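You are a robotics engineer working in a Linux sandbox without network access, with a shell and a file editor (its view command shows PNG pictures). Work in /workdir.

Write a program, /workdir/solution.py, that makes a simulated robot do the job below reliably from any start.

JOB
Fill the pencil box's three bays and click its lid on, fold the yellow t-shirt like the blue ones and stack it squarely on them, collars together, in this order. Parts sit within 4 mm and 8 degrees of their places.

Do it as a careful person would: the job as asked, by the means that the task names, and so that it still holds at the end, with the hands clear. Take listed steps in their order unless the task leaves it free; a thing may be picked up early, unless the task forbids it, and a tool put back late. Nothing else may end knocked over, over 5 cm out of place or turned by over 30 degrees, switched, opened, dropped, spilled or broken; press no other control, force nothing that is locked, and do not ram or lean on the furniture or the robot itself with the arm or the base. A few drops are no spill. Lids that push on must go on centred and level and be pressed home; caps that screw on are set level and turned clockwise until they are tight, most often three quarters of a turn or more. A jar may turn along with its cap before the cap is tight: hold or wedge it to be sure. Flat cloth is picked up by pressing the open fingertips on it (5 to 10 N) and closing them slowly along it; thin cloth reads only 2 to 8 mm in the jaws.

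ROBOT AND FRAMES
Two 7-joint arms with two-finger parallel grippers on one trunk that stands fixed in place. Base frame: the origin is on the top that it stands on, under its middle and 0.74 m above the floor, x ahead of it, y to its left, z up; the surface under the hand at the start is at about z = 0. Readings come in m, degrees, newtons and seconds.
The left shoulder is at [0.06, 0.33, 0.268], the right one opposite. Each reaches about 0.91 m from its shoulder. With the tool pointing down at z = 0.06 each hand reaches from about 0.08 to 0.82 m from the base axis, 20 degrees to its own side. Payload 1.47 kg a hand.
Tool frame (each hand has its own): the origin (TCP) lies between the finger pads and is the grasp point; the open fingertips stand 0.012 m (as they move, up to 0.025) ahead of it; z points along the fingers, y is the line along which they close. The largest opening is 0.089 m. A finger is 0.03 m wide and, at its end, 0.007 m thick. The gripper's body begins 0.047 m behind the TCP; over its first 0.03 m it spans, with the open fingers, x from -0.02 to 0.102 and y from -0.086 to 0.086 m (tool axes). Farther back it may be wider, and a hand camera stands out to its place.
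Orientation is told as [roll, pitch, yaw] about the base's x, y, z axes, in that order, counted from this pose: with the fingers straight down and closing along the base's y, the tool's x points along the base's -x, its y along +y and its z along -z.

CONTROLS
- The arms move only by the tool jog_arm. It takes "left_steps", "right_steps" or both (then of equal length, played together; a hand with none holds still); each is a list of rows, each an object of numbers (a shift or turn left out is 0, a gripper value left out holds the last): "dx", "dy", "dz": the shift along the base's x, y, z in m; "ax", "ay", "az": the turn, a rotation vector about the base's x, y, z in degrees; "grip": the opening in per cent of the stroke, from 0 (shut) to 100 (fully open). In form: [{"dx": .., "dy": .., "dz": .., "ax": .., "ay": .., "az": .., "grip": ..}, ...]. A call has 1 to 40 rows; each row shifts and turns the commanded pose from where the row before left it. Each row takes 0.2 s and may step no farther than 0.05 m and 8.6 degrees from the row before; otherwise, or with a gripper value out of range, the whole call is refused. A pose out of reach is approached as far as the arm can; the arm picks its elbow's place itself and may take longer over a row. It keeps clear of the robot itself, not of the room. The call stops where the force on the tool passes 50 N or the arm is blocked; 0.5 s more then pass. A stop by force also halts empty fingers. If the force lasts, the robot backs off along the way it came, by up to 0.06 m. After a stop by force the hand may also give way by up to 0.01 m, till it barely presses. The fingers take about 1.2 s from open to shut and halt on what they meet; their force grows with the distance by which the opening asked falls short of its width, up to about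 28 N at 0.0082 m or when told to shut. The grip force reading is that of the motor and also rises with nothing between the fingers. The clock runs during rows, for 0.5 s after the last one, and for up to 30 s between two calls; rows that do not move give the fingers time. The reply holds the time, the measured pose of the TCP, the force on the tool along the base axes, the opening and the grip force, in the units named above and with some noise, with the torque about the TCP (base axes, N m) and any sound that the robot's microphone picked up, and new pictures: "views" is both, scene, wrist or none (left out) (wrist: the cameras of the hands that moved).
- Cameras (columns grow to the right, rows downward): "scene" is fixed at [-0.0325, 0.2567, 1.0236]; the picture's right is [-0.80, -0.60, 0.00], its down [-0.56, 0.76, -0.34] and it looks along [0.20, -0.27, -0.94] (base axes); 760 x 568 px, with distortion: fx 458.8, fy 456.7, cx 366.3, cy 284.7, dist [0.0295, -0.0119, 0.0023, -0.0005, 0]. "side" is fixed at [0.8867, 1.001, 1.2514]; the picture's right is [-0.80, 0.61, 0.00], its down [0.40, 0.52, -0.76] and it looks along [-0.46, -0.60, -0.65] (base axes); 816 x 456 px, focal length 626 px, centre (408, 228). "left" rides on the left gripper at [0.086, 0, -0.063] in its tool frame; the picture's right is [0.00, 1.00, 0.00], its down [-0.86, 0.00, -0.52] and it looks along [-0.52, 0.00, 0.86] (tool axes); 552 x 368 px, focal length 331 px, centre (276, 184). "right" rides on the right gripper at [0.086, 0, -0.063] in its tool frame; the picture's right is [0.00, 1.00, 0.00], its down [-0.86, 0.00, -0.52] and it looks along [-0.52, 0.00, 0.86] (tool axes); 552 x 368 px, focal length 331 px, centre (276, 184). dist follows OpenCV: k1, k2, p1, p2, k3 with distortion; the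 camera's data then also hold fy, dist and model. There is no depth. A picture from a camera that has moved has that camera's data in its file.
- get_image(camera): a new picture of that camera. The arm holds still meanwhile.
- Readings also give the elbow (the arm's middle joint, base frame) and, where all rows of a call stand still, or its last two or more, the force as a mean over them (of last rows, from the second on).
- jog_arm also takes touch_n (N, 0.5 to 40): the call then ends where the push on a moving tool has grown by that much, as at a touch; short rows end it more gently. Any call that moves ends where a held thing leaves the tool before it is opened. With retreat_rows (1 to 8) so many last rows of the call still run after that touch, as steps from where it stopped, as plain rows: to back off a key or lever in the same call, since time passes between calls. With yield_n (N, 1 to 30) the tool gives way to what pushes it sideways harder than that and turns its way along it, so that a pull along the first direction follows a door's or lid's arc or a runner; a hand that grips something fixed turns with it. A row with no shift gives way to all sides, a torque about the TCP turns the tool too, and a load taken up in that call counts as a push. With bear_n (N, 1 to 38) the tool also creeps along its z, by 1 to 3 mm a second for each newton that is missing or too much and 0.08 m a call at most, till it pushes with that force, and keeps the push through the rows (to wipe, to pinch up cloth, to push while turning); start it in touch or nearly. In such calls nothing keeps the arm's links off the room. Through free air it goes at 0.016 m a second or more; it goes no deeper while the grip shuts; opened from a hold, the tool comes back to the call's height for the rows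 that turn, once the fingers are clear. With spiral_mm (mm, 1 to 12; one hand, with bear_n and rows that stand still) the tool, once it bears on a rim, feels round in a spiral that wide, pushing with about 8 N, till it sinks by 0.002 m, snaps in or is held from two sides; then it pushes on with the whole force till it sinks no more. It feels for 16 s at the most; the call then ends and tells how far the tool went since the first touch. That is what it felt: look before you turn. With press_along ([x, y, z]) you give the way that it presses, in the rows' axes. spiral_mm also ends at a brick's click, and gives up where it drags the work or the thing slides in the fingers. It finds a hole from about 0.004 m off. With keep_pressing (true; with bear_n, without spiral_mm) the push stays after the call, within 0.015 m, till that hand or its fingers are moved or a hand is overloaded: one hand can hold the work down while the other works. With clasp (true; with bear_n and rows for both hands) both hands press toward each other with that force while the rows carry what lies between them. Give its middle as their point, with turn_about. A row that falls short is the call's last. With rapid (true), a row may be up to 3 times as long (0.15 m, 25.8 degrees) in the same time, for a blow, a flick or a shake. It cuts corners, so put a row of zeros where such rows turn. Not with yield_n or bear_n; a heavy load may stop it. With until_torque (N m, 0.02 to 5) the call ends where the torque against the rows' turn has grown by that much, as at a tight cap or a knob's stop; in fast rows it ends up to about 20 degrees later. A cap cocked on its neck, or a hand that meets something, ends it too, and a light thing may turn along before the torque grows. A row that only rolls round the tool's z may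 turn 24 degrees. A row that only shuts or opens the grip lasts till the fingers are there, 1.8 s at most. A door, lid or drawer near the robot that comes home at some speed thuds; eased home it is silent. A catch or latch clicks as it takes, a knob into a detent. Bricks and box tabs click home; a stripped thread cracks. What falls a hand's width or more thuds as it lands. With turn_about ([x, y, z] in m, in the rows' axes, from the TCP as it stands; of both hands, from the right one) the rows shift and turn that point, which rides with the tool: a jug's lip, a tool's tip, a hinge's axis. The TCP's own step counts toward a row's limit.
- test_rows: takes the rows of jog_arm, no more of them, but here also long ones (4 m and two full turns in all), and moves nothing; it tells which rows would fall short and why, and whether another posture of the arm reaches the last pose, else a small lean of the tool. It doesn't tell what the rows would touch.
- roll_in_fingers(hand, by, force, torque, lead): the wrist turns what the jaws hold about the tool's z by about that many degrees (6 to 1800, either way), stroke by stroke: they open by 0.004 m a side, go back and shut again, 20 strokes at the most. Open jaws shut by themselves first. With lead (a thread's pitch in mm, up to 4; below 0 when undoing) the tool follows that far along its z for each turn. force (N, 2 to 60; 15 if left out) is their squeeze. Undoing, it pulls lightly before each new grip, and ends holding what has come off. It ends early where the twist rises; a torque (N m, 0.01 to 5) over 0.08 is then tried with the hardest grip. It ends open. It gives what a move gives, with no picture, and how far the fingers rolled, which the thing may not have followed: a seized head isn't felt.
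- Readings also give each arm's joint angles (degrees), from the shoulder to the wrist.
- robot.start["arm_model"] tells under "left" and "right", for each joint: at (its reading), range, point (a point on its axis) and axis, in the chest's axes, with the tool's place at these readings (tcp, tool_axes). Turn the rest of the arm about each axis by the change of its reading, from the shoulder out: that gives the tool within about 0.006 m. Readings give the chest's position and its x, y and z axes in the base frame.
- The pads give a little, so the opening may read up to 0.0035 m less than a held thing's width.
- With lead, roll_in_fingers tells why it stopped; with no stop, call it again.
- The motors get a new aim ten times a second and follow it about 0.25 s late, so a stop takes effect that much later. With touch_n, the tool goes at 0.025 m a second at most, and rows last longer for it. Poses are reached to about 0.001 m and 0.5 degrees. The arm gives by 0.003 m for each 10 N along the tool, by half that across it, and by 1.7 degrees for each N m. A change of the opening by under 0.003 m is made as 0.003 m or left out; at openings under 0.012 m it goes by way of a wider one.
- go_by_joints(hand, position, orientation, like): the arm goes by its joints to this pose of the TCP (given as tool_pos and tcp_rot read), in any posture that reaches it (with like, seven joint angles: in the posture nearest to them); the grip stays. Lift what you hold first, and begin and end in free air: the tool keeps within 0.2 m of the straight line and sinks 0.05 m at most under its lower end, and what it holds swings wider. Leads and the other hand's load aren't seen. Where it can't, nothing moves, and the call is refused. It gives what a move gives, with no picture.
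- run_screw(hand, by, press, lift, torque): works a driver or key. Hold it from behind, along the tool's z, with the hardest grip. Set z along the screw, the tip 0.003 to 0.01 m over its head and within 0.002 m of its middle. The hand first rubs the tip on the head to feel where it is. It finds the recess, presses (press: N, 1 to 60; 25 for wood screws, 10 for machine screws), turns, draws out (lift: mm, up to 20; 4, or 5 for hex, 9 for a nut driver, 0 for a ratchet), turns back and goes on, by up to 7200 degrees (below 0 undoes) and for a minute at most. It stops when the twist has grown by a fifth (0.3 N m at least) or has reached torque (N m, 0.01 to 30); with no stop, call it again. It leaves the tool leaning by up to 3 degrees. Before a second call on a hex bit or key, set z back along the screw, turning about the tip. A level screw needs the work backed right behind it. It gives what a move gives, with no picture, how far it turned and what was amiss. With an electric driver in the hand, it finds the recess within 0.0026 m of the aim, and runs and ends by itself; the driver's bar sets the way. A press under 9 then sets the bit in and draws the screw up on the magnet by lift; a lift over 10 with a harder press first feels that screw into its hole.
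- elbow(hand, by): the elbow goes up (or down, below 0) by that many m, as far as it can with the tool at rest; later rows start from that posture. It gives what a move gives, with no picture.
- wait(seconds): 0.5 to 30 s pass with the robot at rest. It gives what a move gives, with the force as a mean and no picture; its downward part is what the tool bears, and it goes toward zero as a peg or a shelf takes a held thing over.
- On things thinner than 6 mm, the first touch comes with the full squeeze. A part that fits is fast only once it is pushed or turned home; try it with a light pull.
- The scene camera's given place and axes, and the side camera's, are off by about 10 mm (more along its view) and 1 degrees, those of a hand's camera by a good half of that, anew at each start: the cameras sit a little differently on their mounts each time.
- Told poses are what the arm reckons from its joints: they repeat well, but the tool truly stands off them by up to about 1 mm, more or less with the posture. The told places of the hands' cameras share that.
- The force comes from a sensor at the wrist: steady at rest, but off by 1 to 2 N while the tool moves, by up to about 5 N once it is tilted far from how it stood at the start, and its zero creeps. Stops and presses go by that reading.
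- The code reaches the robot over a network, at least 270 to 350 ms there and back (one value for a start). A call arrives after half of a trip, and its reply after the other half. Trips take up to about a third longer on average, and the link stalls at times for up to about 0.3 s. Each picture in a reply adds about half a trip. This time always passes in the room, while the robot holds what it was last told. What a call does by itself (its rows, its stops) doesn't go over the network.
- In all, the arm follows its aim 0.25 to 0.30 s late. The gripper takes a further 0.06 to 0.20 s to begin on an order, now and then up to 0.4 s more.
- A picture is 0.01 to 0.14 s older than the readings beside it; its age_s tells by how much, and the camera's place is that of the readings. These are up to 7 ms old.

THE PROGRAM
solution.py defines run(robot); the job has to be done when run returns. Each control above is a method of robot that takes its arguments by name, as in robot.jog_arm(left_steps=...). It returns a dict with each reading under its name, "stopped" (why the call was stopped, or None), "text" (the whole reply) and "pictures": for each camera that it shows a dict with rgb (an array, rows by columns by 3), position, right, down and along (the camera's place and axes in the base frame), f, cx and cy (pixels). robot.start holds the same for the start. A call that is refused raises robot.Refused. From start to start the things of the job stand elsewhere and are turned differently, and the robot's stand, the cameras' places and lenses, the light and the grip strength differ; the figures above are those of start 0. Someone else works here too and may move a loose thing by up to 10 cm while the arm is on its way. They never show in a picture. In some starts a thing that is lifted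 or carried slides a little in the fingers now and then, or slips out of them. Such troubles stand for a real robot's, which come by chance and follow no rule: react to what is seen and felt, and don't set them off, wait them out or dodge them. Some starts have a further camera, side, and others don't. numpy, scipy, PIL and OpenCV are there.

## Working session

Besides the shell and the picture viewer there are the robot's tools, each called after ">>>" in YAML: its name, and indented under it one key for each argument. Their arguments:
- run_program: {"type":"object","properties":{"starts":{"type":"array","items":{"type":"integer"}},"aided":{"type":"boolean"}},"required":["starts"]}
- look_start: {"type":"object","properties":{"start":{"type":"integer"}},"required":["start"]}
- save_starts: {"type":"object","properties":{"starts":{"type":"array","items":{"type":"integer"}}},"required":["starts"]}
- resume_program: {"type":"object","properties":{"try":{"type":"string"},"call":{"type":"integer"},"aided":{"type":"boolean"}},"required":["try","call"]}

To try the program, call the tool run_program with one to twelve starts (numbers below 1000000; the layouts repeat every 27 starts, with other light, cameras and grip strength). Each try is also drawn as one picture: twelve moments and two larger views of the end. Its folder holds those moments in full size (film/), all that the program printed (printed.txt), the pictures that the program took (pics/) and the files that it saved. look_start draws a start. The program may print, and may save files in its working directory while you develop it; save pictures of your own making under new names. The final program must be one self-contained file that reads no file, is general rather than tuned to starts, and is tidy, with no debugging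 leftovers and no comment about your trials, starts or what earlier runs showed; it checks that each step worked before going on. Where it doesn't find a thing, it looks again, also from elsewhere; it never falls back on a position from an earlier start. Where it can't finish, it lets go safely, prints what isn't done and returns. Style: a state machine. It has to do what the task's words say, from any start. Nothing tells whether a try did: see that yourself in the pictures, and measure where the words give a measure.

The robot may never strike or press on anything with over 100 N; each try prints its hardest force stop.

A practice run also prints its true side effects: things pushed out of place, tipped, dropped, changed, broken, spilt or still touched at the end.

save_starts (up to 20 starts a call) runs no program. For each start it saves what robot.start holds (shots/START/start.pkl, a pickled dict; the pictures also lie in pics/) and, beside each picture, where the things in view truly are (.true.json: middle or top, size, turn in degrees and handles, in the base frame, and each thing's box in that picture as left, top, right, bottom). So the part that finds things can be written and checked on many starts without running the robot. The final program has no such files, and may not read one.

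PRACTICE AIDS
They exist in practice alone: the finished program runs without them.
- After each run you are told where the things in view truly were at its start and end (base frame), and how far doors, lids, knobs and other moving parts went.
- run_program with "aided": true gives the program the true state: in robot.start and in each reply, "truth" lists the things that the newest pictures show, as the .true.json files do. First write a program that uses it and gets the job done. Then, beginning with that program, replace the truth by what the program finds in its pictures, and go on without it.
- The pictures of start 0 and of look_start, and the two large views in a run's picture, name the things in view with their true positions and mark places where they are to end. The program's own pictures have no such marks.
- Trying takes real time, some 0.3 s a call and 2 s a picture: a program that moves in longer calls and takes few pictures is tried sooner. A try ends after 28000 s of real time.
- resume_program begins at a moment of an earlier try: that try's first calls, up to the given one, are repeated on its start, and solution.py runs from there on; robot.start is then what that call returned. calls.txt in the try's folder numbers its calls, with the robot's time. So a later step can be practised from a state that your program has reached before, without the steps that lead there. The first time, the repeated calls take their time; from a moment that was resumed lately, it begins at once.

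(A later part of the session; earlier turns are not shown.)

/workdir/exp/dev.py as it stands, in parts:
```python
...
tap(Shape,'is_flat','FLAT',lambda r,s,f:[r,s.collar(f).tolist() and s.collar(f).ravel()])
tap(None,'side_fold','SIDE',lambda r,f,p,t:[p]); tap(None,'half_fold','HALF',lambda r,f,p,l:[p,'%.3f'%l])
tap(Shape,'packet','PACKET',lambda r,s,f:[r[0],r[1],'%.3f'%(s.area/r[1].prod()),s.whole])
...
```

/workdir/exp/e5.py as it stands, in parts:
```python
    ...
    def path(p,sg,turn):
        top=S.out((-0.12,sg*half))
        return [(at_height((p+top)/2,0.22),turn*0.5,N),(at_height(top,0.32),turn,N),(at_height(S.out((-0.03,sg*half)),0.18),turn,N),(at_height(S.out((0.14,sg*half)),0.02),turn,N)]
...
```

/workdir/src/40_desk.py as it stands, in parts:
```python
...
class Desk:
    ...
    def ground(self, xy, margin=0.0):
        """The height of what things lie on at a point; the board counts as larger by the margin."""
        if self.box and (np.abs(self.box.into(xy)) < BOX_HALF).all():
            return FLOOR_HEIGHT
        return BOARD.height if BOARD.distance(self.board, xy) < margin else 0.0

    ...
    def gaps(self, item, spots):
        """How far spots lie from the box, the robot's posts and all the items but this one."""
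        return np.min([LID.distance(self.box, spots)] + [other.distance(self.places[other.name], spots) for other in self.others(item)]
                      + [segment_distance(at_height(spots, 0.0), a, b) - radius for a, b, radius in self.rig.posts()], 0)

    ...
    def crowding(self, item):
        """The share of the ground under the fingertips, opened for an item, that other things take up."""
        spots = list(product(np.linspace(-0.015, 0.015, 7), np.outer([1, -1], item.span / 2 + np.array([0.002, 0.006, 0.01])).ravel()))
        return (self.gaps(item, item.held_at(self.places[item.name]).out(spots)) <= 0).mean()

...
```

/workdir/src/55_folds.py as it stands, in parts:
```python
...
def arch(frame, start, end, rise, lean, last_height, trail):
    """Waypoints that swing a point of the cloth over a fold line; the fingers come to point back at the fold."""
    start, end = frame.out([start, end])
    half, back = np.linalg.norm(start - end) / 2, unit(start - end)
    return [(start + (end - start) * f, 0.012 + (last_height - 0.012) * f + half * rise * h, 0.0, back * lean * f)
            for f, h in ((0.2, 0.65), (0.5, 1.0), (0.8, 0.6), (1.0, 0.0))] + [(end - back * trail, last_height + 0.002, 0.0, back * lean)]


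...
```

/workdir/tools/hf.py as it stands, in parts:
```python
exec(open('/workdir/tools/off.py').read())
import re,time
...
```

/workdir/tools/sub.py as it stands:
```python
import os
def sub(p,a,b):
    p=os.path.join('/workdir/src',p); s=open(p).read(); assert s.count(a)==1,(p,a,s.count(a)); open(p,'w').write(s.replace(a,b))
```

```bash
cd /workdir; sed -i "s/lambda r,f,p,l:\[p,'%.3f'%l\]/lambda r,f,p,l,d:[p,'%.3f'%l]/" exp/dev.py; cat src/00_head.py src/05_things.py src/34_items.py; grep -n -i "trial\|start [0-9]\|run 0\|debug\|truth\|open(\|pickle\|imwrite\|log(" solution.py; python3 - <<'EOF'
import ast,re
s=open('/workdir/solution.py').read(); t=ast.parse(s)
names=[n.name for n in ast.walk(t) if isinstance(n,(ast.FunctionDef,ast.ClassDef))]+[x.id for n in t.body if isinstance(n,ast.Assign) for x in ast.walk(n) if isinstance(x,ast.Name) and isinstance(x.ctx,ast.Store)]
print('unused:',[n for n in set(names) if len(re.findall(r'\b'+n+r'\b',s))<2])
EOF
```

```text
"""Fill and close the pencil box, then fold the yellow t-shirt and stack it on the blue ones."""
from collections import Counter
from contextlib import contextmanager, suppress
from copy import copy
from functools import cached_property
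from itertools import product

import cv2
import numpy as np
from scipy import ndimage, optimize
from scipy.spatial.transform import Rotation

HANDS = ("left", "right")
UP = np.array([0.0, 0.0, 1.0])
SQUARE = np.array([(-1, -1), (1, -1), (1, 1), (-1, 1)])


class Setback(Exception):
    """A step did not work out; the state machine decides what follows."""


class Refusal(Setback):
    """A move cannot be made, and nothing moved."""


# ---------------------------------------------------------------- geometry

def unit(v):
    v = np.asarray(v, float)
    return v / max(np.linalg.norm(v), 1e-12)


def heading(angle):
    return np.array([np.cos(angle), np.sin(angle)])


def angle_of(v):
    return float(np.arctan2(v[1], v[0]))


def wrap(angle, period=2 * np.pi):
    return (angle + period / 2) % period - period / 2


def turn2(angle):
    c, s = np.cos(angle), np.sin(angle)
    return np.array([[c, -s], [s, c]])


def turn3(vector):
    return Rotation.from_rotvec(vector).as_matrix()


def at_height(xy, z):
    xy = np.asarray(xy, float)[..., :2]
    return np.concatenate([xy, np.broadcast_to(z, xy.shape[:-1])[..., None]], -1)


def tool_axes(camera_side, lean=(0.0, 0.0)):
    """Fingers down, the camera toward the angle camera_side, the fingertips tipped toward lean (radians)."""
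    down = turn3(np.multiply.outer(camera_side, UP)) @ np.diag([1.0, -1.0, -1.0])
    return turn3(np.cross(at_height(lean, 0.0), UP)) @ down


def twist(start, end):
    """The rotation vector from one set of axes to another."""
    return Rotation.from_matrix(end @ np.swapaxes(start, -1, -2)).as_rotvec()


def steps_between(start, end, step, turn_step):
    shift = np.linalg.norm(end[0] - start[0], axis=-1).max()
    turn = np.linalg.norm(twist(start[1], end[1]), axis=-1).max()
    return int(max(1, np.ceil(shift / step), np.ceil(turn / turn_step)))


def between(start, end, count):
    """Evenly spaced poses after start, up to and including end."""
    turn = twist(start[1], end[1])
    return [(start[0] + (end[0] - start[0]) * f, turn3(turn * f) @ start[1]) for f in np.arange(1, count + 1) / count]


def segment_distance(points, a, b):
    a, b = np.asarray(a, float), np.asarray(b, float)
    f = np.clip((points - a) @ (b - a) / max((b - a) @ (b - a), 1e-12), 0, 1)
    return np.linalg.norm(points - a - f[..., None] * (b - a), axis=-1)


class Place:
    """A position and a heading on the table."""

    def __init__(self, xy, angle):
        self.xy = np.array(xy[:2], float)
        self.angle = float(angle)

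    def out(self, local):
        return self.xy + np.asarray(local, float) @ turn2(self.angle).T

    def into(self, points):
        return (np.asarray(points, float)[..., :2] - self.xy) @ turn2(self.angle)


# ---------------------------------------------------------------- the things of the job

class Item:
    """A rigid thing: its size, the stretch along it that has its colour, the middles of its plain ends, and how it is held."""

    def __init__(self, name, colour, size, band, ends, grip_height, rounding=0.001):
        self.name, self.colour, self.band, self.ends, self.grip_height = name, colour, band, ends, grip_height
        (self.length, self.width, self.height), self.rounding = size, rounding
        self.span, self.overhang, self.hold, self.most_lean = self.width, self.length / 2, Place((0, 0), 0), np.radians(27)
        self.grips = [self, *self.awkward_grips()]

    def awkward_grips(self):
        """The same item as it may be held in a tight corner: low and with a steep lean; the last two only just catch an end."""
        across = [(self.width, self.length * (0.5 + abs(f)), Place((self.length * f, 0), 0)) for f in (0, 0.36, -0.36)]
        by_ends = [(self.length, self.width / 2 + abs(y), Place((0, y), np.pi / 2)) for y in (0, 0.012, -0.012)]
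        by_tips = [(self.width, self.length + 0.008, Place((way * (self.length / 2 + 0.008), 0), 0)) for way in (1, -1)]
        for way in across + by_ends * (self.length < 0.08) + by_tips:
            twin = copy(self)
            twin.span, twin.overhang, twin.hold, twin.most_lean, twin.grip_height = *way, np.radians(53), 0.003
            yield twin

    def held_at(self, place):
        """Where the hand holds the item if that lies at a place, headed along the fingers' flats."""
        return Place(place.out(self.hold.xy), place.angle + self.hold.angle)

    def footprint(self, place):
        return place.out(SQUARE * [self.length / 2, self.width / 2])

    def distance(self, place, points):
        """How far points lie outside the item's footprint; below zero inside it."""
        beyond = np.abs(place.into(points)) - [self.length / 2, self.width / 2]
        return np.linalg.norm(np.maximum(beyond, 0), axis=-1) + np.minimum(beyond.max(-1), 0)

    def coloured_outline(self, place, ground, eye):
        """Points round both ends of the coloured stretch, as far as they face the eye."""
        normals = heading(np.radians(np.arange(2.5, 360, 5))).T
        core = np.array([self.width, self.height]) / 2 - self.rounding
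        section = np.sign(normals) * core + normals * self.rounding + (0, ground + self.height / 2)
        along, across = place.into(eye)
        facing = (((across, eye[2]) - section) * normals).sum(1) > 0
        points = np.array([(x, *point) for x in self.band
                           for point in section[facing | (abs(x) >= self.length / 2 and along / x > 1)]])
        return at_height(place.out(points[:, :2]), points[:, 2])


ERASER = Item("eraser", "green", (0.042, 0.019, 0.016), (-0.012, 0.012), [-0.0165, 0.0165], 0.009)
GLUE = Item("glue stick", "glue", (0.075, 0.019, 0.019), (-0.0375, 0.0155), [0.027], 0.0062, 0.0095)
HIGHLIGHTER = Item("highlighter", "pink", (0.122, 0.019, 0.016), (-0.061, 0.0255), [0.044], 0.0098)
ITEMS = [ERASER, GLUE, HIGHLIGHTER]
LID = Item("lid", "teal", (0.141, 0.058, 0.026), (-0.0705, 0.0705), [], 0.011)
BOARD = Item("board", "wood", (0.17, 0.17, 0.006), (-0.085, 0.085), [], 0.003)

# The pencil box in its own frame: its heights, and each bay as (least x, least y, greatest x, greatest y).
RIM_HEIGHT, FLOOR_HEIGHT, CLOSED_HEIGHT = 0.014, 0.003, 0.029
BOX_HALF = np.array([0.0675, 0.0262])
BAYS = {"highlighter": (-0.0628, 0.0016, 0.0628, 0.0224), "eraser": (0.0184, -0.0224, 0.0628, -0.0016),
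        "glue stick": (-0.0628, -0.0224, 0.0143, -0.0016)}


# ---------------------------------------------------------------- finding the school things

def end_contrast(view, item, band, z):
    """How well the item's plain ends stand out from the ground beside them, if its coloured band lies at this place."""
    score = 0.0
    for x in item.ends:
        patches = [grid_points(Place(band.out((x - np.mean(item.band), y)), band.angle), 0.002, 0.001)
                   for y in (0, 0.015, -0.015)]
        end, *sides = (np.log(view.sample(view.balanced, at_height(patch, z)).mean((0, 1)) + 0.05) for patch in patches)
        score += np.linalg.norm(sides - end, axis=1).min()
    return score


def sightings(view, item, near, within, ground):
    """The places near a point at which the picture shows something like the item, biggest first.

    ground gives the height of what the item lies on at a point."""
    step = 0.0004 if within < 0.15 else 0.0015
    z = ground(near) + item.height * 0.75
    for points in view.blobs(item.colour, z, near, within, step):
        if not 0.4 < len(points) * step ** 2 / np.ptp(item.band) / item.width < 3.2:
            continue
        angle = rectangle(points)[0].angle
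        fits = []
        for turn in np.radians([0, 90, 180, 270]):
            seen, size = extents(points, angle + turn)
            place = Place(seen.xy, seen.angle)
            for _ in range(3):
                outline = item.coloured_outline(place, ground(place.xy), view.position)
                expected, expected_size = extents(view.on_plane(view.project(outline), z), place.angle, 0)
                place = Place(place.xy + seen.xy - expected.xy, place.angle)
            misfit = np.abs(size - expected_size).max()
            fits.append((end_contrast(view, item, seen, z) - 25 * misfit, misfit, place))
        _, misfit, place = max(fits, key=lambda fit: fit[0])
        if misfit < 0.004 + 0.012 * view.position[2] + 0.03 * item.length:
            yield place


def is_upright(view, item, place, top):
    """Whether an item that has lettering on its top shows it."""
    strip = grid_points(Place(place.out((np.mean(item.band), 0)), place.angle), (0.36 * np.ptp(item.band), 0.002), 0.0005)
    colours = np.log(view.sample(view.balanced, at_height(strip, top)) + 0.3)
    return item not in (ERASER, HIGHLIGHTER) or (colours - ndimage.gaussian_filter1d(colours, 10, axis=1)).std((0, 1)).max() > 0.033


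def box_outline(box):
    return at_height(LID.footprint(box), RIM_HEIGHT)


def bay_of(item, box):
    if item is LID:
        return box
    return Place(box.out(bay_corners(BAYS[item.name]).mean(0)), box.angle)


def same_place(first, second, distance, degrees):
    return (np.linalg.norm(first.xy - second.xy) < distance
            and abs(wrap(first.angle - second.angle, np.pi)) < np.radians(degrees))
1117:            gray = np.log(np.where(cv2.erode(gray, disc(1)) > 0, gray, np.nan))
1200:    gray = cv2.GaussianBlur(np.log(np.where(gray > 0, gray, 1) + 0.1), (0, 0), 0.7)
1258:        end, *sides = (np.log(view.sample(view.balanced, at_height(patch, z)).mean((0, 1)) + 0.05) for patch in patches)
1291:    colours = np.log(view.sample(view.balanced, at_height(strip, top)) + 0.3)
unused: ['ARMPIT', 'NAPE', 'SHOULDER', 'CUFF_LOW']
```

```bash
cd /workdir; cat src/40_desk.py
```

```text
# ---------------------------------------------------------------- filling and closing the pencil box

def holding_pose(item, xy, side, lean, bottom):
    """The tool's pose when it holds an item at a point, with the item's underside at the height bottom."""
    drawn_back = np.interp(item.span, [0.035, 0.05, 0.065, 0.089], [-0.001, 0.001, 0.004, 0.011])
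    return tip_pose(at_height(xy, bottom + item.grip_height - drawn_back), side, (heading(side) * lean).T)


class Desk:
    """Knows where the school things lie, and moves them."""
    HOVER, CARRY, CANT = 0.075, 0.04, np.radians(38)

    def __init__(self, rig, bench, board):
        self.rig, self.bench, self.board = rig, bench, board
        self.box = self.overview = None
        self.places = {}
        self.hands = []  # those whose cameras are calibrated
        self.seated, self.closed = set(), False
        self.foiled = {}  # the grips that have failed, and where their items lay then
        self.askew = Counter()  # how often each item was seen to lie the wrong way up
        self.holding = None  # the plan of the hand that holds something

    def ground(self, xy, margin=0.0):
        """The height of what things lie on at a point; the board counts as larger by the margin."""
        if self.box and (np.abs(self.box.into(xy)) < BOX_HALF).all():
            return FLOOR_HEIGHT
        return BOARD.height if BOARD.distance(self.board, xy) < margin else 0.0

    # looking

    def locate(self, view, item, near, within):
        """The place of an item near a point, be it on top of another one, or None. Patches of the shirts don't count."""
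        for raised in (0.0, 0.02):
            for place in sightings(view, item, near, within, lambda xy: self.ground(xy) + raised):
                if all(segment_distance(at_height(place.xy, 0.0), a, b) > radius + 0.04 for a, b, radius in self.rig.heaps.values()):
                    return place
        return None

    def tints_bay(self, view, item):
        top = grid_points(bay_of(item, self.box), (item.length / 2, item.width / 2), 0.001)
        return view.sample(view.mask(item.colour), at_height(top, FLOOR_HEIGHT + item.height)).mean() > 0.06

    def is_in_bay(self, item, place, slack=0.0035):
        """Whether an item at a place has its coloured stretch where that belongs in the bay, either way round."""
        band, bay = (np.mean(item.band), 0), bay_of(item, self.box)
        return any(same_place(Place(place.out(band), place.angle), Place(bay.out(np.multiply(band, way)), bay.angle), slack, 3400 * slack)
                   for way in (1, -1))

    def shows_in_bay(self, view, item):
        """Whether a close picture shows the item in its bay; in glare, some of its colour there has to do."""
        bay = bay_of(item, self.box)
        seen = self.locate(view, item, bay.xy, 0.13)
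        self.places[item.name] = seen or bay
        return self.is_in_bay(item, seen) if seen else self.tints_bay(view, item)

    def set_box(self, box):
        """A filled box looks much the same either way round, so it keeps the nearer heading."""
        self.box = Place(box.xy, self.box.angle + wrap(box.angle - self.box.angle, np.pi)) if self.seated else box

    def note(self, view, box, within):
        """Remember the items that a wide picture shows, and the box if it shows; a hidden box goes with its lid. Gives their names."""
        found = {item.name: place for item in ITEMS + [LID] if (place := self.locate(view, item, self.board.xy, within))}
        if box:
            self.set_box(box)
            self.seated -= {item.name for item in ITEMS if item.name in found and not self.is_in_bay(item, found[item.name], 0.015)}
        elif self.closed and LID.name in found:
            self.set_box(found[LID.name])
        self.places.update(found)
        return set(found) | ({"pencil box"} if box else set())

    def search(self, names):
        """Look over the bench from one place after another till the named things have shown."""
        missing = set(names)
        for offset in ((0, -0.05), (0, -0.18), (0, 0.16), (-0.16, 0), (0.18, -0.05), (0.3, 0.2)):
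            try:
                view = look(self.rig, ring(self.board.out(offset), 0.2), 0.45)
            except Refusal:
                continue
            if offset == (0, -0.05) or not self.overview:
                self.overview, self.board = view, find_board(view, self.board.xy) or self.board
            missing -= self.note(view, find_box(view, self.board.xy, 0.34), 0.45)
            if not missing:
                return
        missing -= self.note(self.rig.picture("scene"), None, 0.8)
        if missing:
            raise Setback("nowhere to be seen: " + ", ".join(sorted(missing)))

    def calibrate(self, hand):
        """Find how the hand's camera sits. Only hands for which that works out handle the school things."""
        views, radial = [], angle_of(self.box.xy - self.rig.arms[hand].shoulder[:2])
        for distance, slant, side in ((0.34, 0, -1.6), (0.25, 0.3, -0.5), (0.25, -0.3, 0.6), (0.2, 0, 1.6)):
            try:
                views.append(look(self.rig, box_outline(self.box), distance, [hand],
                                  slant=heading(radial + np.pi / 2) * slant, side=radial + np.pi + side))
            except Refusal:
                continue
        mounting, agreeing = find_mounting(views or [self.rig.picture(hand)], self.box.xy)
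        if agreeing >= 3:
            self.rig.mountings[hand] = mounting
            self.hands.append(hand)

    def close_look(self, hand, item):
        """Find just where an item lies. Gives whether it lies the right way up."""
        old, upright = self.places.pop(item.name), False
        for slant in SLANTS:
            view = look(self.rig, at_height(item.footprint(old), item.height), 0.17 + 0.3 * item.length, [hand], slant=slant)
            if place := self.locate(view, item, old.xy, 0.13):
                self.places.setdefault(item.name, place)
                if upright := is_upright(view, item, place, self.ground(place.xy) + item.height):
                    break
        if item.name not in self.places or not same_place(self.places[item.name], old, 0.045, 180):
            raise Setback("the %s is no longer where it was" % item.name)
        return upright

    def box_by_filling(self, view):
        """The place of the full box as the three items in it tell it, or None."""
        seen = [self.locate(view, item, self.box.xy, 0.13) for item in ITEMS]
        if not all(seen):
            return None
        angle = self.box.angle + wrap(seen[-1].angle - self.box.angle, np.pi)
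        middles = np.array([place.xy - bay_of(item, Place((0, 0), angle)).xy for item, place in zip(ITEMS, seen)])
        return Place(middles.mean(0), angle) if np.ptp(middles, axis=0).max() < 0.006 else None

    def look_at_box(self, hand, slants=SLANTS):
        old, views = self.box, []
        for slant in slants:
            views.append(look(self.rig, box_outline(old), 0.2, [hand], slant=slant))
            unmoved, shares = fit_box(views[-1], old)
            box = unmoved if self.seated and shares.sum() > 8 else find_box(views[-1], old.xy, 0.04)
            if box and np.linalg.norm(box.xy - old.xy) < 0.03:
                self.set_box(box)
                return views[-1]
        for view in views:
            if box := self.box_by_filling(view):
                self.set_box(box)
                return view
        self.search(["pencil box"])
        raise Setback("the pencil box is no longer where it was")

    def misplaced(self):
        """The names of the items that looks from above don't show in their bays."""
        unproven = ITEMS
        for first in range(len(SLANTS)):
            view = self.look_at_box(self.hands[0], SLANTS[first:] + SLANTS[:first])
            unproven = [item for item in unproven if not self.shows_in_bay(view, item)]
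            if not unproven:
                break
        return {item.name for item in unproven}

    # planning

    def plan_move(self, hand, item, target, cant=0.0):
        """A way to take an item from where it lies till the hand is at a place, canted toward that place's y.

        The poses are: over the item, at it, lifted, over the target, at it, and withdrawn.
        The tags hold the camera's side and the tool's lean."""
        source = item.held_at(self.places[item.name])
        flips, leans = (g.ravel() for g in np.meshgrid([0, np.pi], np.linspace(-1, 1, 9) * item.most_lean))
        sides = source.angle + flips
        spots = source.xy - (heading(sides) * leans).T * 0.1
        first = (*holding_pose(item, spots, sides, leans, self.HOVER), 12 * np.abs(leans), np.column_stack([sides, leans]))

        def at_source(bottom, back):
            return lambda pose, tag: (*holding_pose(item, source.xy - heading(tag[0]) * tag[1] * back, tag[:1], tag[1], bottom),
                                      np.zeros(1), tag[None])

        def over_target(pose, tag):
            turned = target.angle + np.array([0, np.pi])
            positions, axes = holding_pose(item, [target.xy] * 2, turned, tag[1], self.CARRY)
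            return positions, turn3(at_height(heading(target.angle) * -cant, 0)) @ axes, 0.1 * np.abs(wrap(turned - tag[0])), [tag] * 2

        stages = [at_source(0.0, 0.0), at_source(self.CARRY, 0.06), over_target,
                  shifted(UP * (0.005 - self.CARRY)), shifted(UP * (self.HOVER - 0.005))]
        with self.rig.narrow_fingers(item.overhang):
            plan = self.rig.plan(hand, first, stages)
            if not plan or plan.cost > 2.2 + 4 * cant:
                plan = self.rig.plan(hand, first, stages, width=40, wild=60) or plan
        return plan

    def best_hand(self, item, target, cant=0.0):
        plans = [plan for hand in self.hands if (plan := self.plan_move(hand, item, target, cant))]
        return min(plans, key=lambda plan: plan.cost).hand if plans else None

    def others(self, item):
        return [other for other in ITEMS + [LID] if other.name != item.name and other.name in self.places]

    def gaps(self, item, spots):
        """How far spots lie from the box, the robot's posts and all the items but this one."""
        return np.min([LID.distance(self.box, spots)] + [other.distance(self.places[other.name], spots) for other in self.others(item)]
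                      + [segment_distance(at_height(spots, 0.0), a, b) - radius for a, b, radius in self.rig.posts()], 0)

    def to_edge(self, spots):
        along, back = np.moveaxis(self.bench.into(spots), -1, 0)
        return np.min([along, back, BENCH[2, 1] - back], 0)

    def room(self, item, spots):
        """The gaps round spots, and how far they lie from the board, the bench's edges and where a post or a heap hinders a hand."""
        tall = [segment_distance(at_height(spots, 0.05), a, b) - radius - 0.07
                for a, b, radius in self.rig.posts() + list(self.rig.heaps.values())]
        return np.min([self.gaps(item, spots), BOARD.distance(self.board, spots), self.to_edge(spots)] + tall, 0)

    def free_places(self, item, cant):
        """Bare, level places for a hand with an item in it; a canted hand needs room beside them.

        Those near the box and well in from the bench's edges come first."""
        spots, places = grid_points(Place(self.box.xy, self.bench.angle), 0.4, 0.025).reshape(-1, 2), []
        needed = grid_points(Place((0, 0), 0), (item.overhang + 0.018, item.span / 2 + 0.02 * (1 + cant)), 0.01).reshape(-1, 2)
        for angle in self.bench.angle + np.radians([0, 90, 180, 270]):
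            free = self.room(item, spots[:, None] + needed @ turn2(angle).T).min(1) > 0
            free &= self.gaps(item, spots + heading(angle + np.pi / 2) * 0.13 * cant) > 0.08 * cant
            places += [Place(spot, angle) for spot in spots[free]]
        places.sort(key=lambda place: np.linalg.norm(place.xy - self.box.xy) - 2 * min(self.to_edge(place.xy), 0.09))
        return places[:260:1 + min(len(places), 260) // 10]

    def outline(self, item):
        return outline_points(item.footprint(self.places[item.name]), 0.005)[0]

    def crowding(self, item):
        """The share of the ground under the fingertips, opened for an item, that other things take up."""
        spots = list(product(np.linspace(-0.015, 0.015, 7), np.outer([1, -1], item.span / 2 + np.array([0.002, 0.006, 0.01])).ravel()))
        return (self.gaps(item, item.held_at(self.places[item.name]).out(spots)) <= 0).mean()

    def is_covered(self):
        return LID.distance(self.box, self.outline(LID)).min() < 0.003

    def is_foiled(self, item):
        return item in self.foiled and same_place(self.foiled[item], self.places[item.name], 0.008, 10)

    def lies_handy(self, item):
        """Whether an item lies level and clear of other things."""
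        middle, outline = self.ground(self.places[item.name].xy), self.outline(item)
        return max(self.ground(point, 0.003) for point in outline) == middle and self.gaps(item, outline).min() > 0 >= self.crowding(item)

    # handling

    def feel_down(self, hand, depth, force=3.0, step=0.0015):
        """Lower the hand till it touches. Gives how far it sank before the touch."""
        height = self.rig.pose(hand)[0][2]
        self.rig.shift(hand, -UP * depth, step, touch_n=force)
        return height - self.rig.pose(hand)[0][2]

    def feel_top(self, hand, highest, force=3.0):
        """The height of what lies under the shut fingertips; they come back up afterwards."""
        rig, start = self.rig, self.rig.pose(hand)
        rig.grip(hand, 0.0)
        rig.shift(hand, UP * (highest + 0.003 - tip_height(rig.pose(hand))))
        self.feel_down(hand, highest - 0.008, force)
        top = tip_height(rig.pose(hand))
        rig.follow(hand, [start])
        return top

    def lies_down(self, hand, item):
        """Feel whether the item under a hand lies on its bay's floor; if it stands proud, it is first pressed down gently."""
        return any(item.height - 0.002 < self.feel_top(hand, item.height + 0.02, force) - FLOOR_HEIGHT < item.width + 0.002
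                   for force in (3.0, 12.0))

    def check_held(self, hand, item):
        if not -0.005 < self.rig.width(hand) - item.span < 0.0035:
            raise Setback("the %s is not properly in the fingers" % item.name)

    def hover(self, plan, item):
        """Bring the hand near an item. Till the fingers hold it, this grip counts as one that fails."""
        self.rig.take_up([plan])
        self.foiled[item] = self.places[item.name]
        self.rig.settle_on(plan.hand, plan.poses[0])

    def pick(self, plan, item, bottom, play, least_bite):
        """Take up an item whose underside is at the height bottom, and carry it over its target."""
        rig, hand, bite = self.rig, plan.hand, item.height - item.grip_height
        rig.grip(hand, item.span + play)
        rig.settle_on(hand, raised(plan.poses[1], bottom + bite + 0.012))
        if self.feel_down(hand, bite + 0.012, 4.0, 0.003) < least_bite + 0.012:
            raise Setback("something is in the way of the fingers at the %s" % item.name)
        self.holding = plan
        rig.jog({hand: [grip_row(item.span - 0.001), grip_row(0.0), {}]})
        self.check_held(hand, item)
        unhindered(rig.follow(hand, [raised(plan.poses[1], max(bottom + 0.005, 0.03)), plan.poses[2]], 0.015))
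        stopped = rig.follow(hand, [plan.poses[3]], 0.021)["stopped"]
        self.check_held(hand, item)
        if stopped:
            rig.unreached[hand].append(plan.postures[0])
            raise Setback(stopped)
        self.foiled.clear()

    def let_go(self, plan, item):
        """Open the fingers and go up. A canted hand only loosens them as it sweeps on, so that the upper one tips the item over."""
        rig, hand, closing = self.rig, plan.hand, plan.poses[-1][1][:, 1]
        self.holding = None
        if abs(closing[2]) < 0.1:
            rig.jog({hand: [{"dz": 0.0007}, grip_row(item.span + 0.006), {}]})
        else:
            rig.shift(hand, at_height(closing * closing[2] * -0.08, 0.002), 0.004, opening=rig.width(hand) + 0.0035)
        rig.shift(hand, UP * (plan.poses[-1][0][2] - rig.pose(hand)[0][2]), 0.02)

    def set_down(self):
        """Put what a hand still holds back where it was taken."""
        plan, self.holding = self.holding, None
        if plan and self.rig.width(plan.hand) > 0.005:
            position, axes = self.rig.pose(plan.hand)
            if np.linalg.norm((position - plan.poses[1][0])[:2]) > 0.02:
                self.rig.follow(plan.hand, [(at_height(position, plan.poses[2][0][2]), axes), raised(plan.poses[1], self.CARRY)], 0.02)
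            self.feel_down(plan.hand, tip_height(self.rig.pose(plan.hand)), 3.0, 0.004)
            self.rig.grip(plan.hand, self.rig.width(plan.hand) + 0.008)

    def make_room(self, item):
        """Lay an item aside, or else what it lies against; on the bare table it can also be drawn away."""
        outline = self.outline(item)
        neighbours = [other for other in self.others(item)
                      if other.name not in self.seated and other.distance(self.places[other.name], outline).min() < 0.02]
        if any(self.lay_aside(thing) for thing in [item] + neighbours):
            return
        self.foiled.clear()
        if self.ground(self.places[item.name].xy):
            raise Setback("no hand can take the %s" % item.name)
        self.pull_away(item)

    def pull_away(self, item):
        """With the shut fingertips on an item, draw it to where it has more room."""
        place, outline = self.places[item.name], self.outline(item)

        def merit(shift):
            swept = outline + np.outer([0.25, 0.5, 0.75, 1], shift)[:, None]
            overlap = np.minimum(self.gaps(item, swept), BOARD.distance(self.board, swept))
            return np.minimum(self.room(item, swept), 0.03).sum() + 20 * np.minimum(overlap, 0).sum()

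        way = max(heading(place.angle + np.radians(np.arange(0, 360, 15))).T * 0.045, key=merit)
        start = place.out((unit(way) @ heading(place.angle) * item.length / 3, 0))
        stroke = Stroke(start, place.angle, [(start + way, item.height, 0.0, None)], 1.3, height=item.height)
        with self.rig.narrow_fingers(0.0):
            action = Action(self.rig, [stroke]).approach()
        action.descend(0.0, [0.03])
        self.feel_down(action.hands[0], 0.034, 2.0, 0.003)
        action.slide(2.5, 0.008)

    def lay_aside(self, item):
        """Put an item on a bare place with one of the three grips that have most room. False if none of them is left to try."""
        grips = sorted(item.grips[1:-2], key=self.crowding) + item.grips[-2:]
        return sum(map(self.is_foiled, grips)) < 3 and any(self.take_aside(grip) for grip in grips if not self.is_foiled(grip))

    def take_aside(self, item, cant=0.0):
        """Take an item to the nearest bare place to which a hand can bring it. False if there is none."""
        for target in self.free_places(item, cant):
            if hand := self.best_hand(item, target, cant):
                self.foiled[item] = self.places[item.name]
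                self.close_look(hand, item)
                if plan := self.plan_move(hand, item, target, cant):
                    self.move_by_feel(plan, item)
                return True
        return False

    def move_by_feel(self, plan, item):
        self.hover(plan, item)
        unhindered(self.rig.follow(plan.hand, [raised(plan.poses[1], item.height + 0.04)], opening=0.0))
        self.pick(plan, item, max(self.feel_top(plan.hand, item.height + 0.036) - item.height - 0.002, 0), 0.012, 0.004)
        del self.places[item.name]
        self.feel_down(plan.hand, self.CARRY + 0.01, 3.0, 0.002)
        self.let_go(plan, item)

    def lower_into_box(self, plan, item):
        """Lower the held item past the box's rims, feeling round a little where it catches on them."""
        for offset in ((0, 0), (0, 1.4), (0, -1.4), (1.6, 0), (-1.6, 0), (0, 2.8), (0, -2.8), (3.4, 0), (-3.4, 0), *SQUARE * 2):
            position, axes = raised(plan.poses[4], RIM_HEIGHT + 0.01)
            self.rig.settle_on(plan.hand, (position + at_height(turn2(self.box.angle) @ offset / 1000, 0.0), axes))
            self.check_held(plan.hand, item)
            if (depth := self.feel_down(plan.hand, 0.0255, 3.0, 0.001)) > 0.0172:
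                return True
            self.rig.shift(plan.hand, UP * depth)
        return False

    def put_on_box(self, item):
        """Take an item to its place in or on the box and let go of it there. Gives the hand, which stays over it.

        An item that can't be taken squarely as it lies is only brought to a better place or rolled over; that gives None."""
        hand = None if self.is_foiled(item) else self.best_hand(item, bay_of(item, self.box))
        if not hand:
            return self.make_room(item)
        self.foiled[item] = self.places[item.name]
        upright = self.close_look(hand, item)
        self.look_at_box(hand)
        place, bay = self.places[item.name], bay_of(item, self.box)
        self.askew[item] += not upright
        plan = self.plan_move(hand, item, bay)
        is_home = item is not LID and self.is_in_bay(item, place, 0.005) and (upright or self.askew[item] > 1)
        if not plan or not (is_home or self.lies_handy(item)):
            return self.make_room(item)
        if not upright and not is_home and self.askew[item] < 8 and self.take_aside(item, self.CANT):
            return None
        self.hover(plan, item)
        if is_home:
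            unhindered(self.rig.follow(hand, [raised(plan.poses[1], self.HOVER)]))
            return hand
        if not same_place(self.locate(self.rig.picture(hand), item, place.xy, 0.13) or place, place, 0.006, 12):
            raise Setback("the %s is no longer where it was" % item.name)
        self.pick(plan, item, self.ground(place.xy), 0.008, item.height - item.grip_height - 0.002)
        if not self.lower_into_box(plan, item):
            self.rig.follow(hand, [plan.poses[3], plan.poses[2]], 0.02)
            raise Setback("the %s did not go into its place" % item.name)
        self.places[item.name] = bay
        self.let_go(plan, item)
        return hand

    def press_lid(self, along):
        """Press on the lid with shut fingertips. Gives the height of its top afterwards."""
        rig = self.rig
        action = Action(rig, [Stroke(self.box.out((along, 0)), self.box.angle, [], 1.5, height=CLOSED_HEIGHT)])
        action.approach().descend(0.0, [0.014])
        hand = action.hands[0]
        if self.feel_down(hand, 0.022, 3.0, 0.002) > 0.02:
            raise Setback("the lid is no longer where it was")
        action.jog([{}] * 10, bear_n=30, press_along=DOWN)
        rig.shift(hand, UP * (CLOSED_HEIGHT + 0.01 - tip_height(rig.pose(hand))))
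        self.feel_down(hand, 0.016, 2.0, 0.001)
        top = tip_height(rig.pose(hand))
        action.withdraw(action.last)
        return top
```

```bash
cd /workdir; cp solution.py /tmp/before.py; cat > /tmp/ed.py <<'EOF'
import sys; sys.path.insert(0,'/workdir/tools')
from sub import sub
sub('40_desk.py','''bay.angle), slack, 3400 * slack)
                   for way in (1, -1))''','''bay.angle),
                              slack, 3400 * slack) for way in (1, -1))''')
sub('40_desk.py','''        return max(self.ground(point, 0.003) for point in outline) == middle and self.gaps(item, outline).min() > 0 >= self.crowding(item)''',
'''        return (max(self.ground(point, 0.003) for point in outline) == middle
                and self.gaps(item, outline).min() > 0 >= self.crowding(item))''')
sub('55_folds.py','''(1.0, 0.0))] + [(end - back''','''(1.0, 0.0))
            ] + [(end - back''')
EOF
cd src && python3 /tmp/ed.py; cd ..; cat src/[0-8]*.py > solution.py; python3 -c "
import ast;print(ast.dump(ast.parse(open('solution.py').read()))==ast.dump(ast.parse(open('/tmp/before.py').read())))"; rm -rf src_bak40; cp -r src src_bak40; md5sum solution.py; ls -d runs/*start30{24,26,27,29,30,33,35,36,37,38,40,50} 2>/dev/null | wc -l; df -h /workdir | tail -1
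```

```text
True
0008825735b3b36d1d5324a1c6061c9e  solution.py
0
/dev/vda        252G   15G   67G  18% /
```

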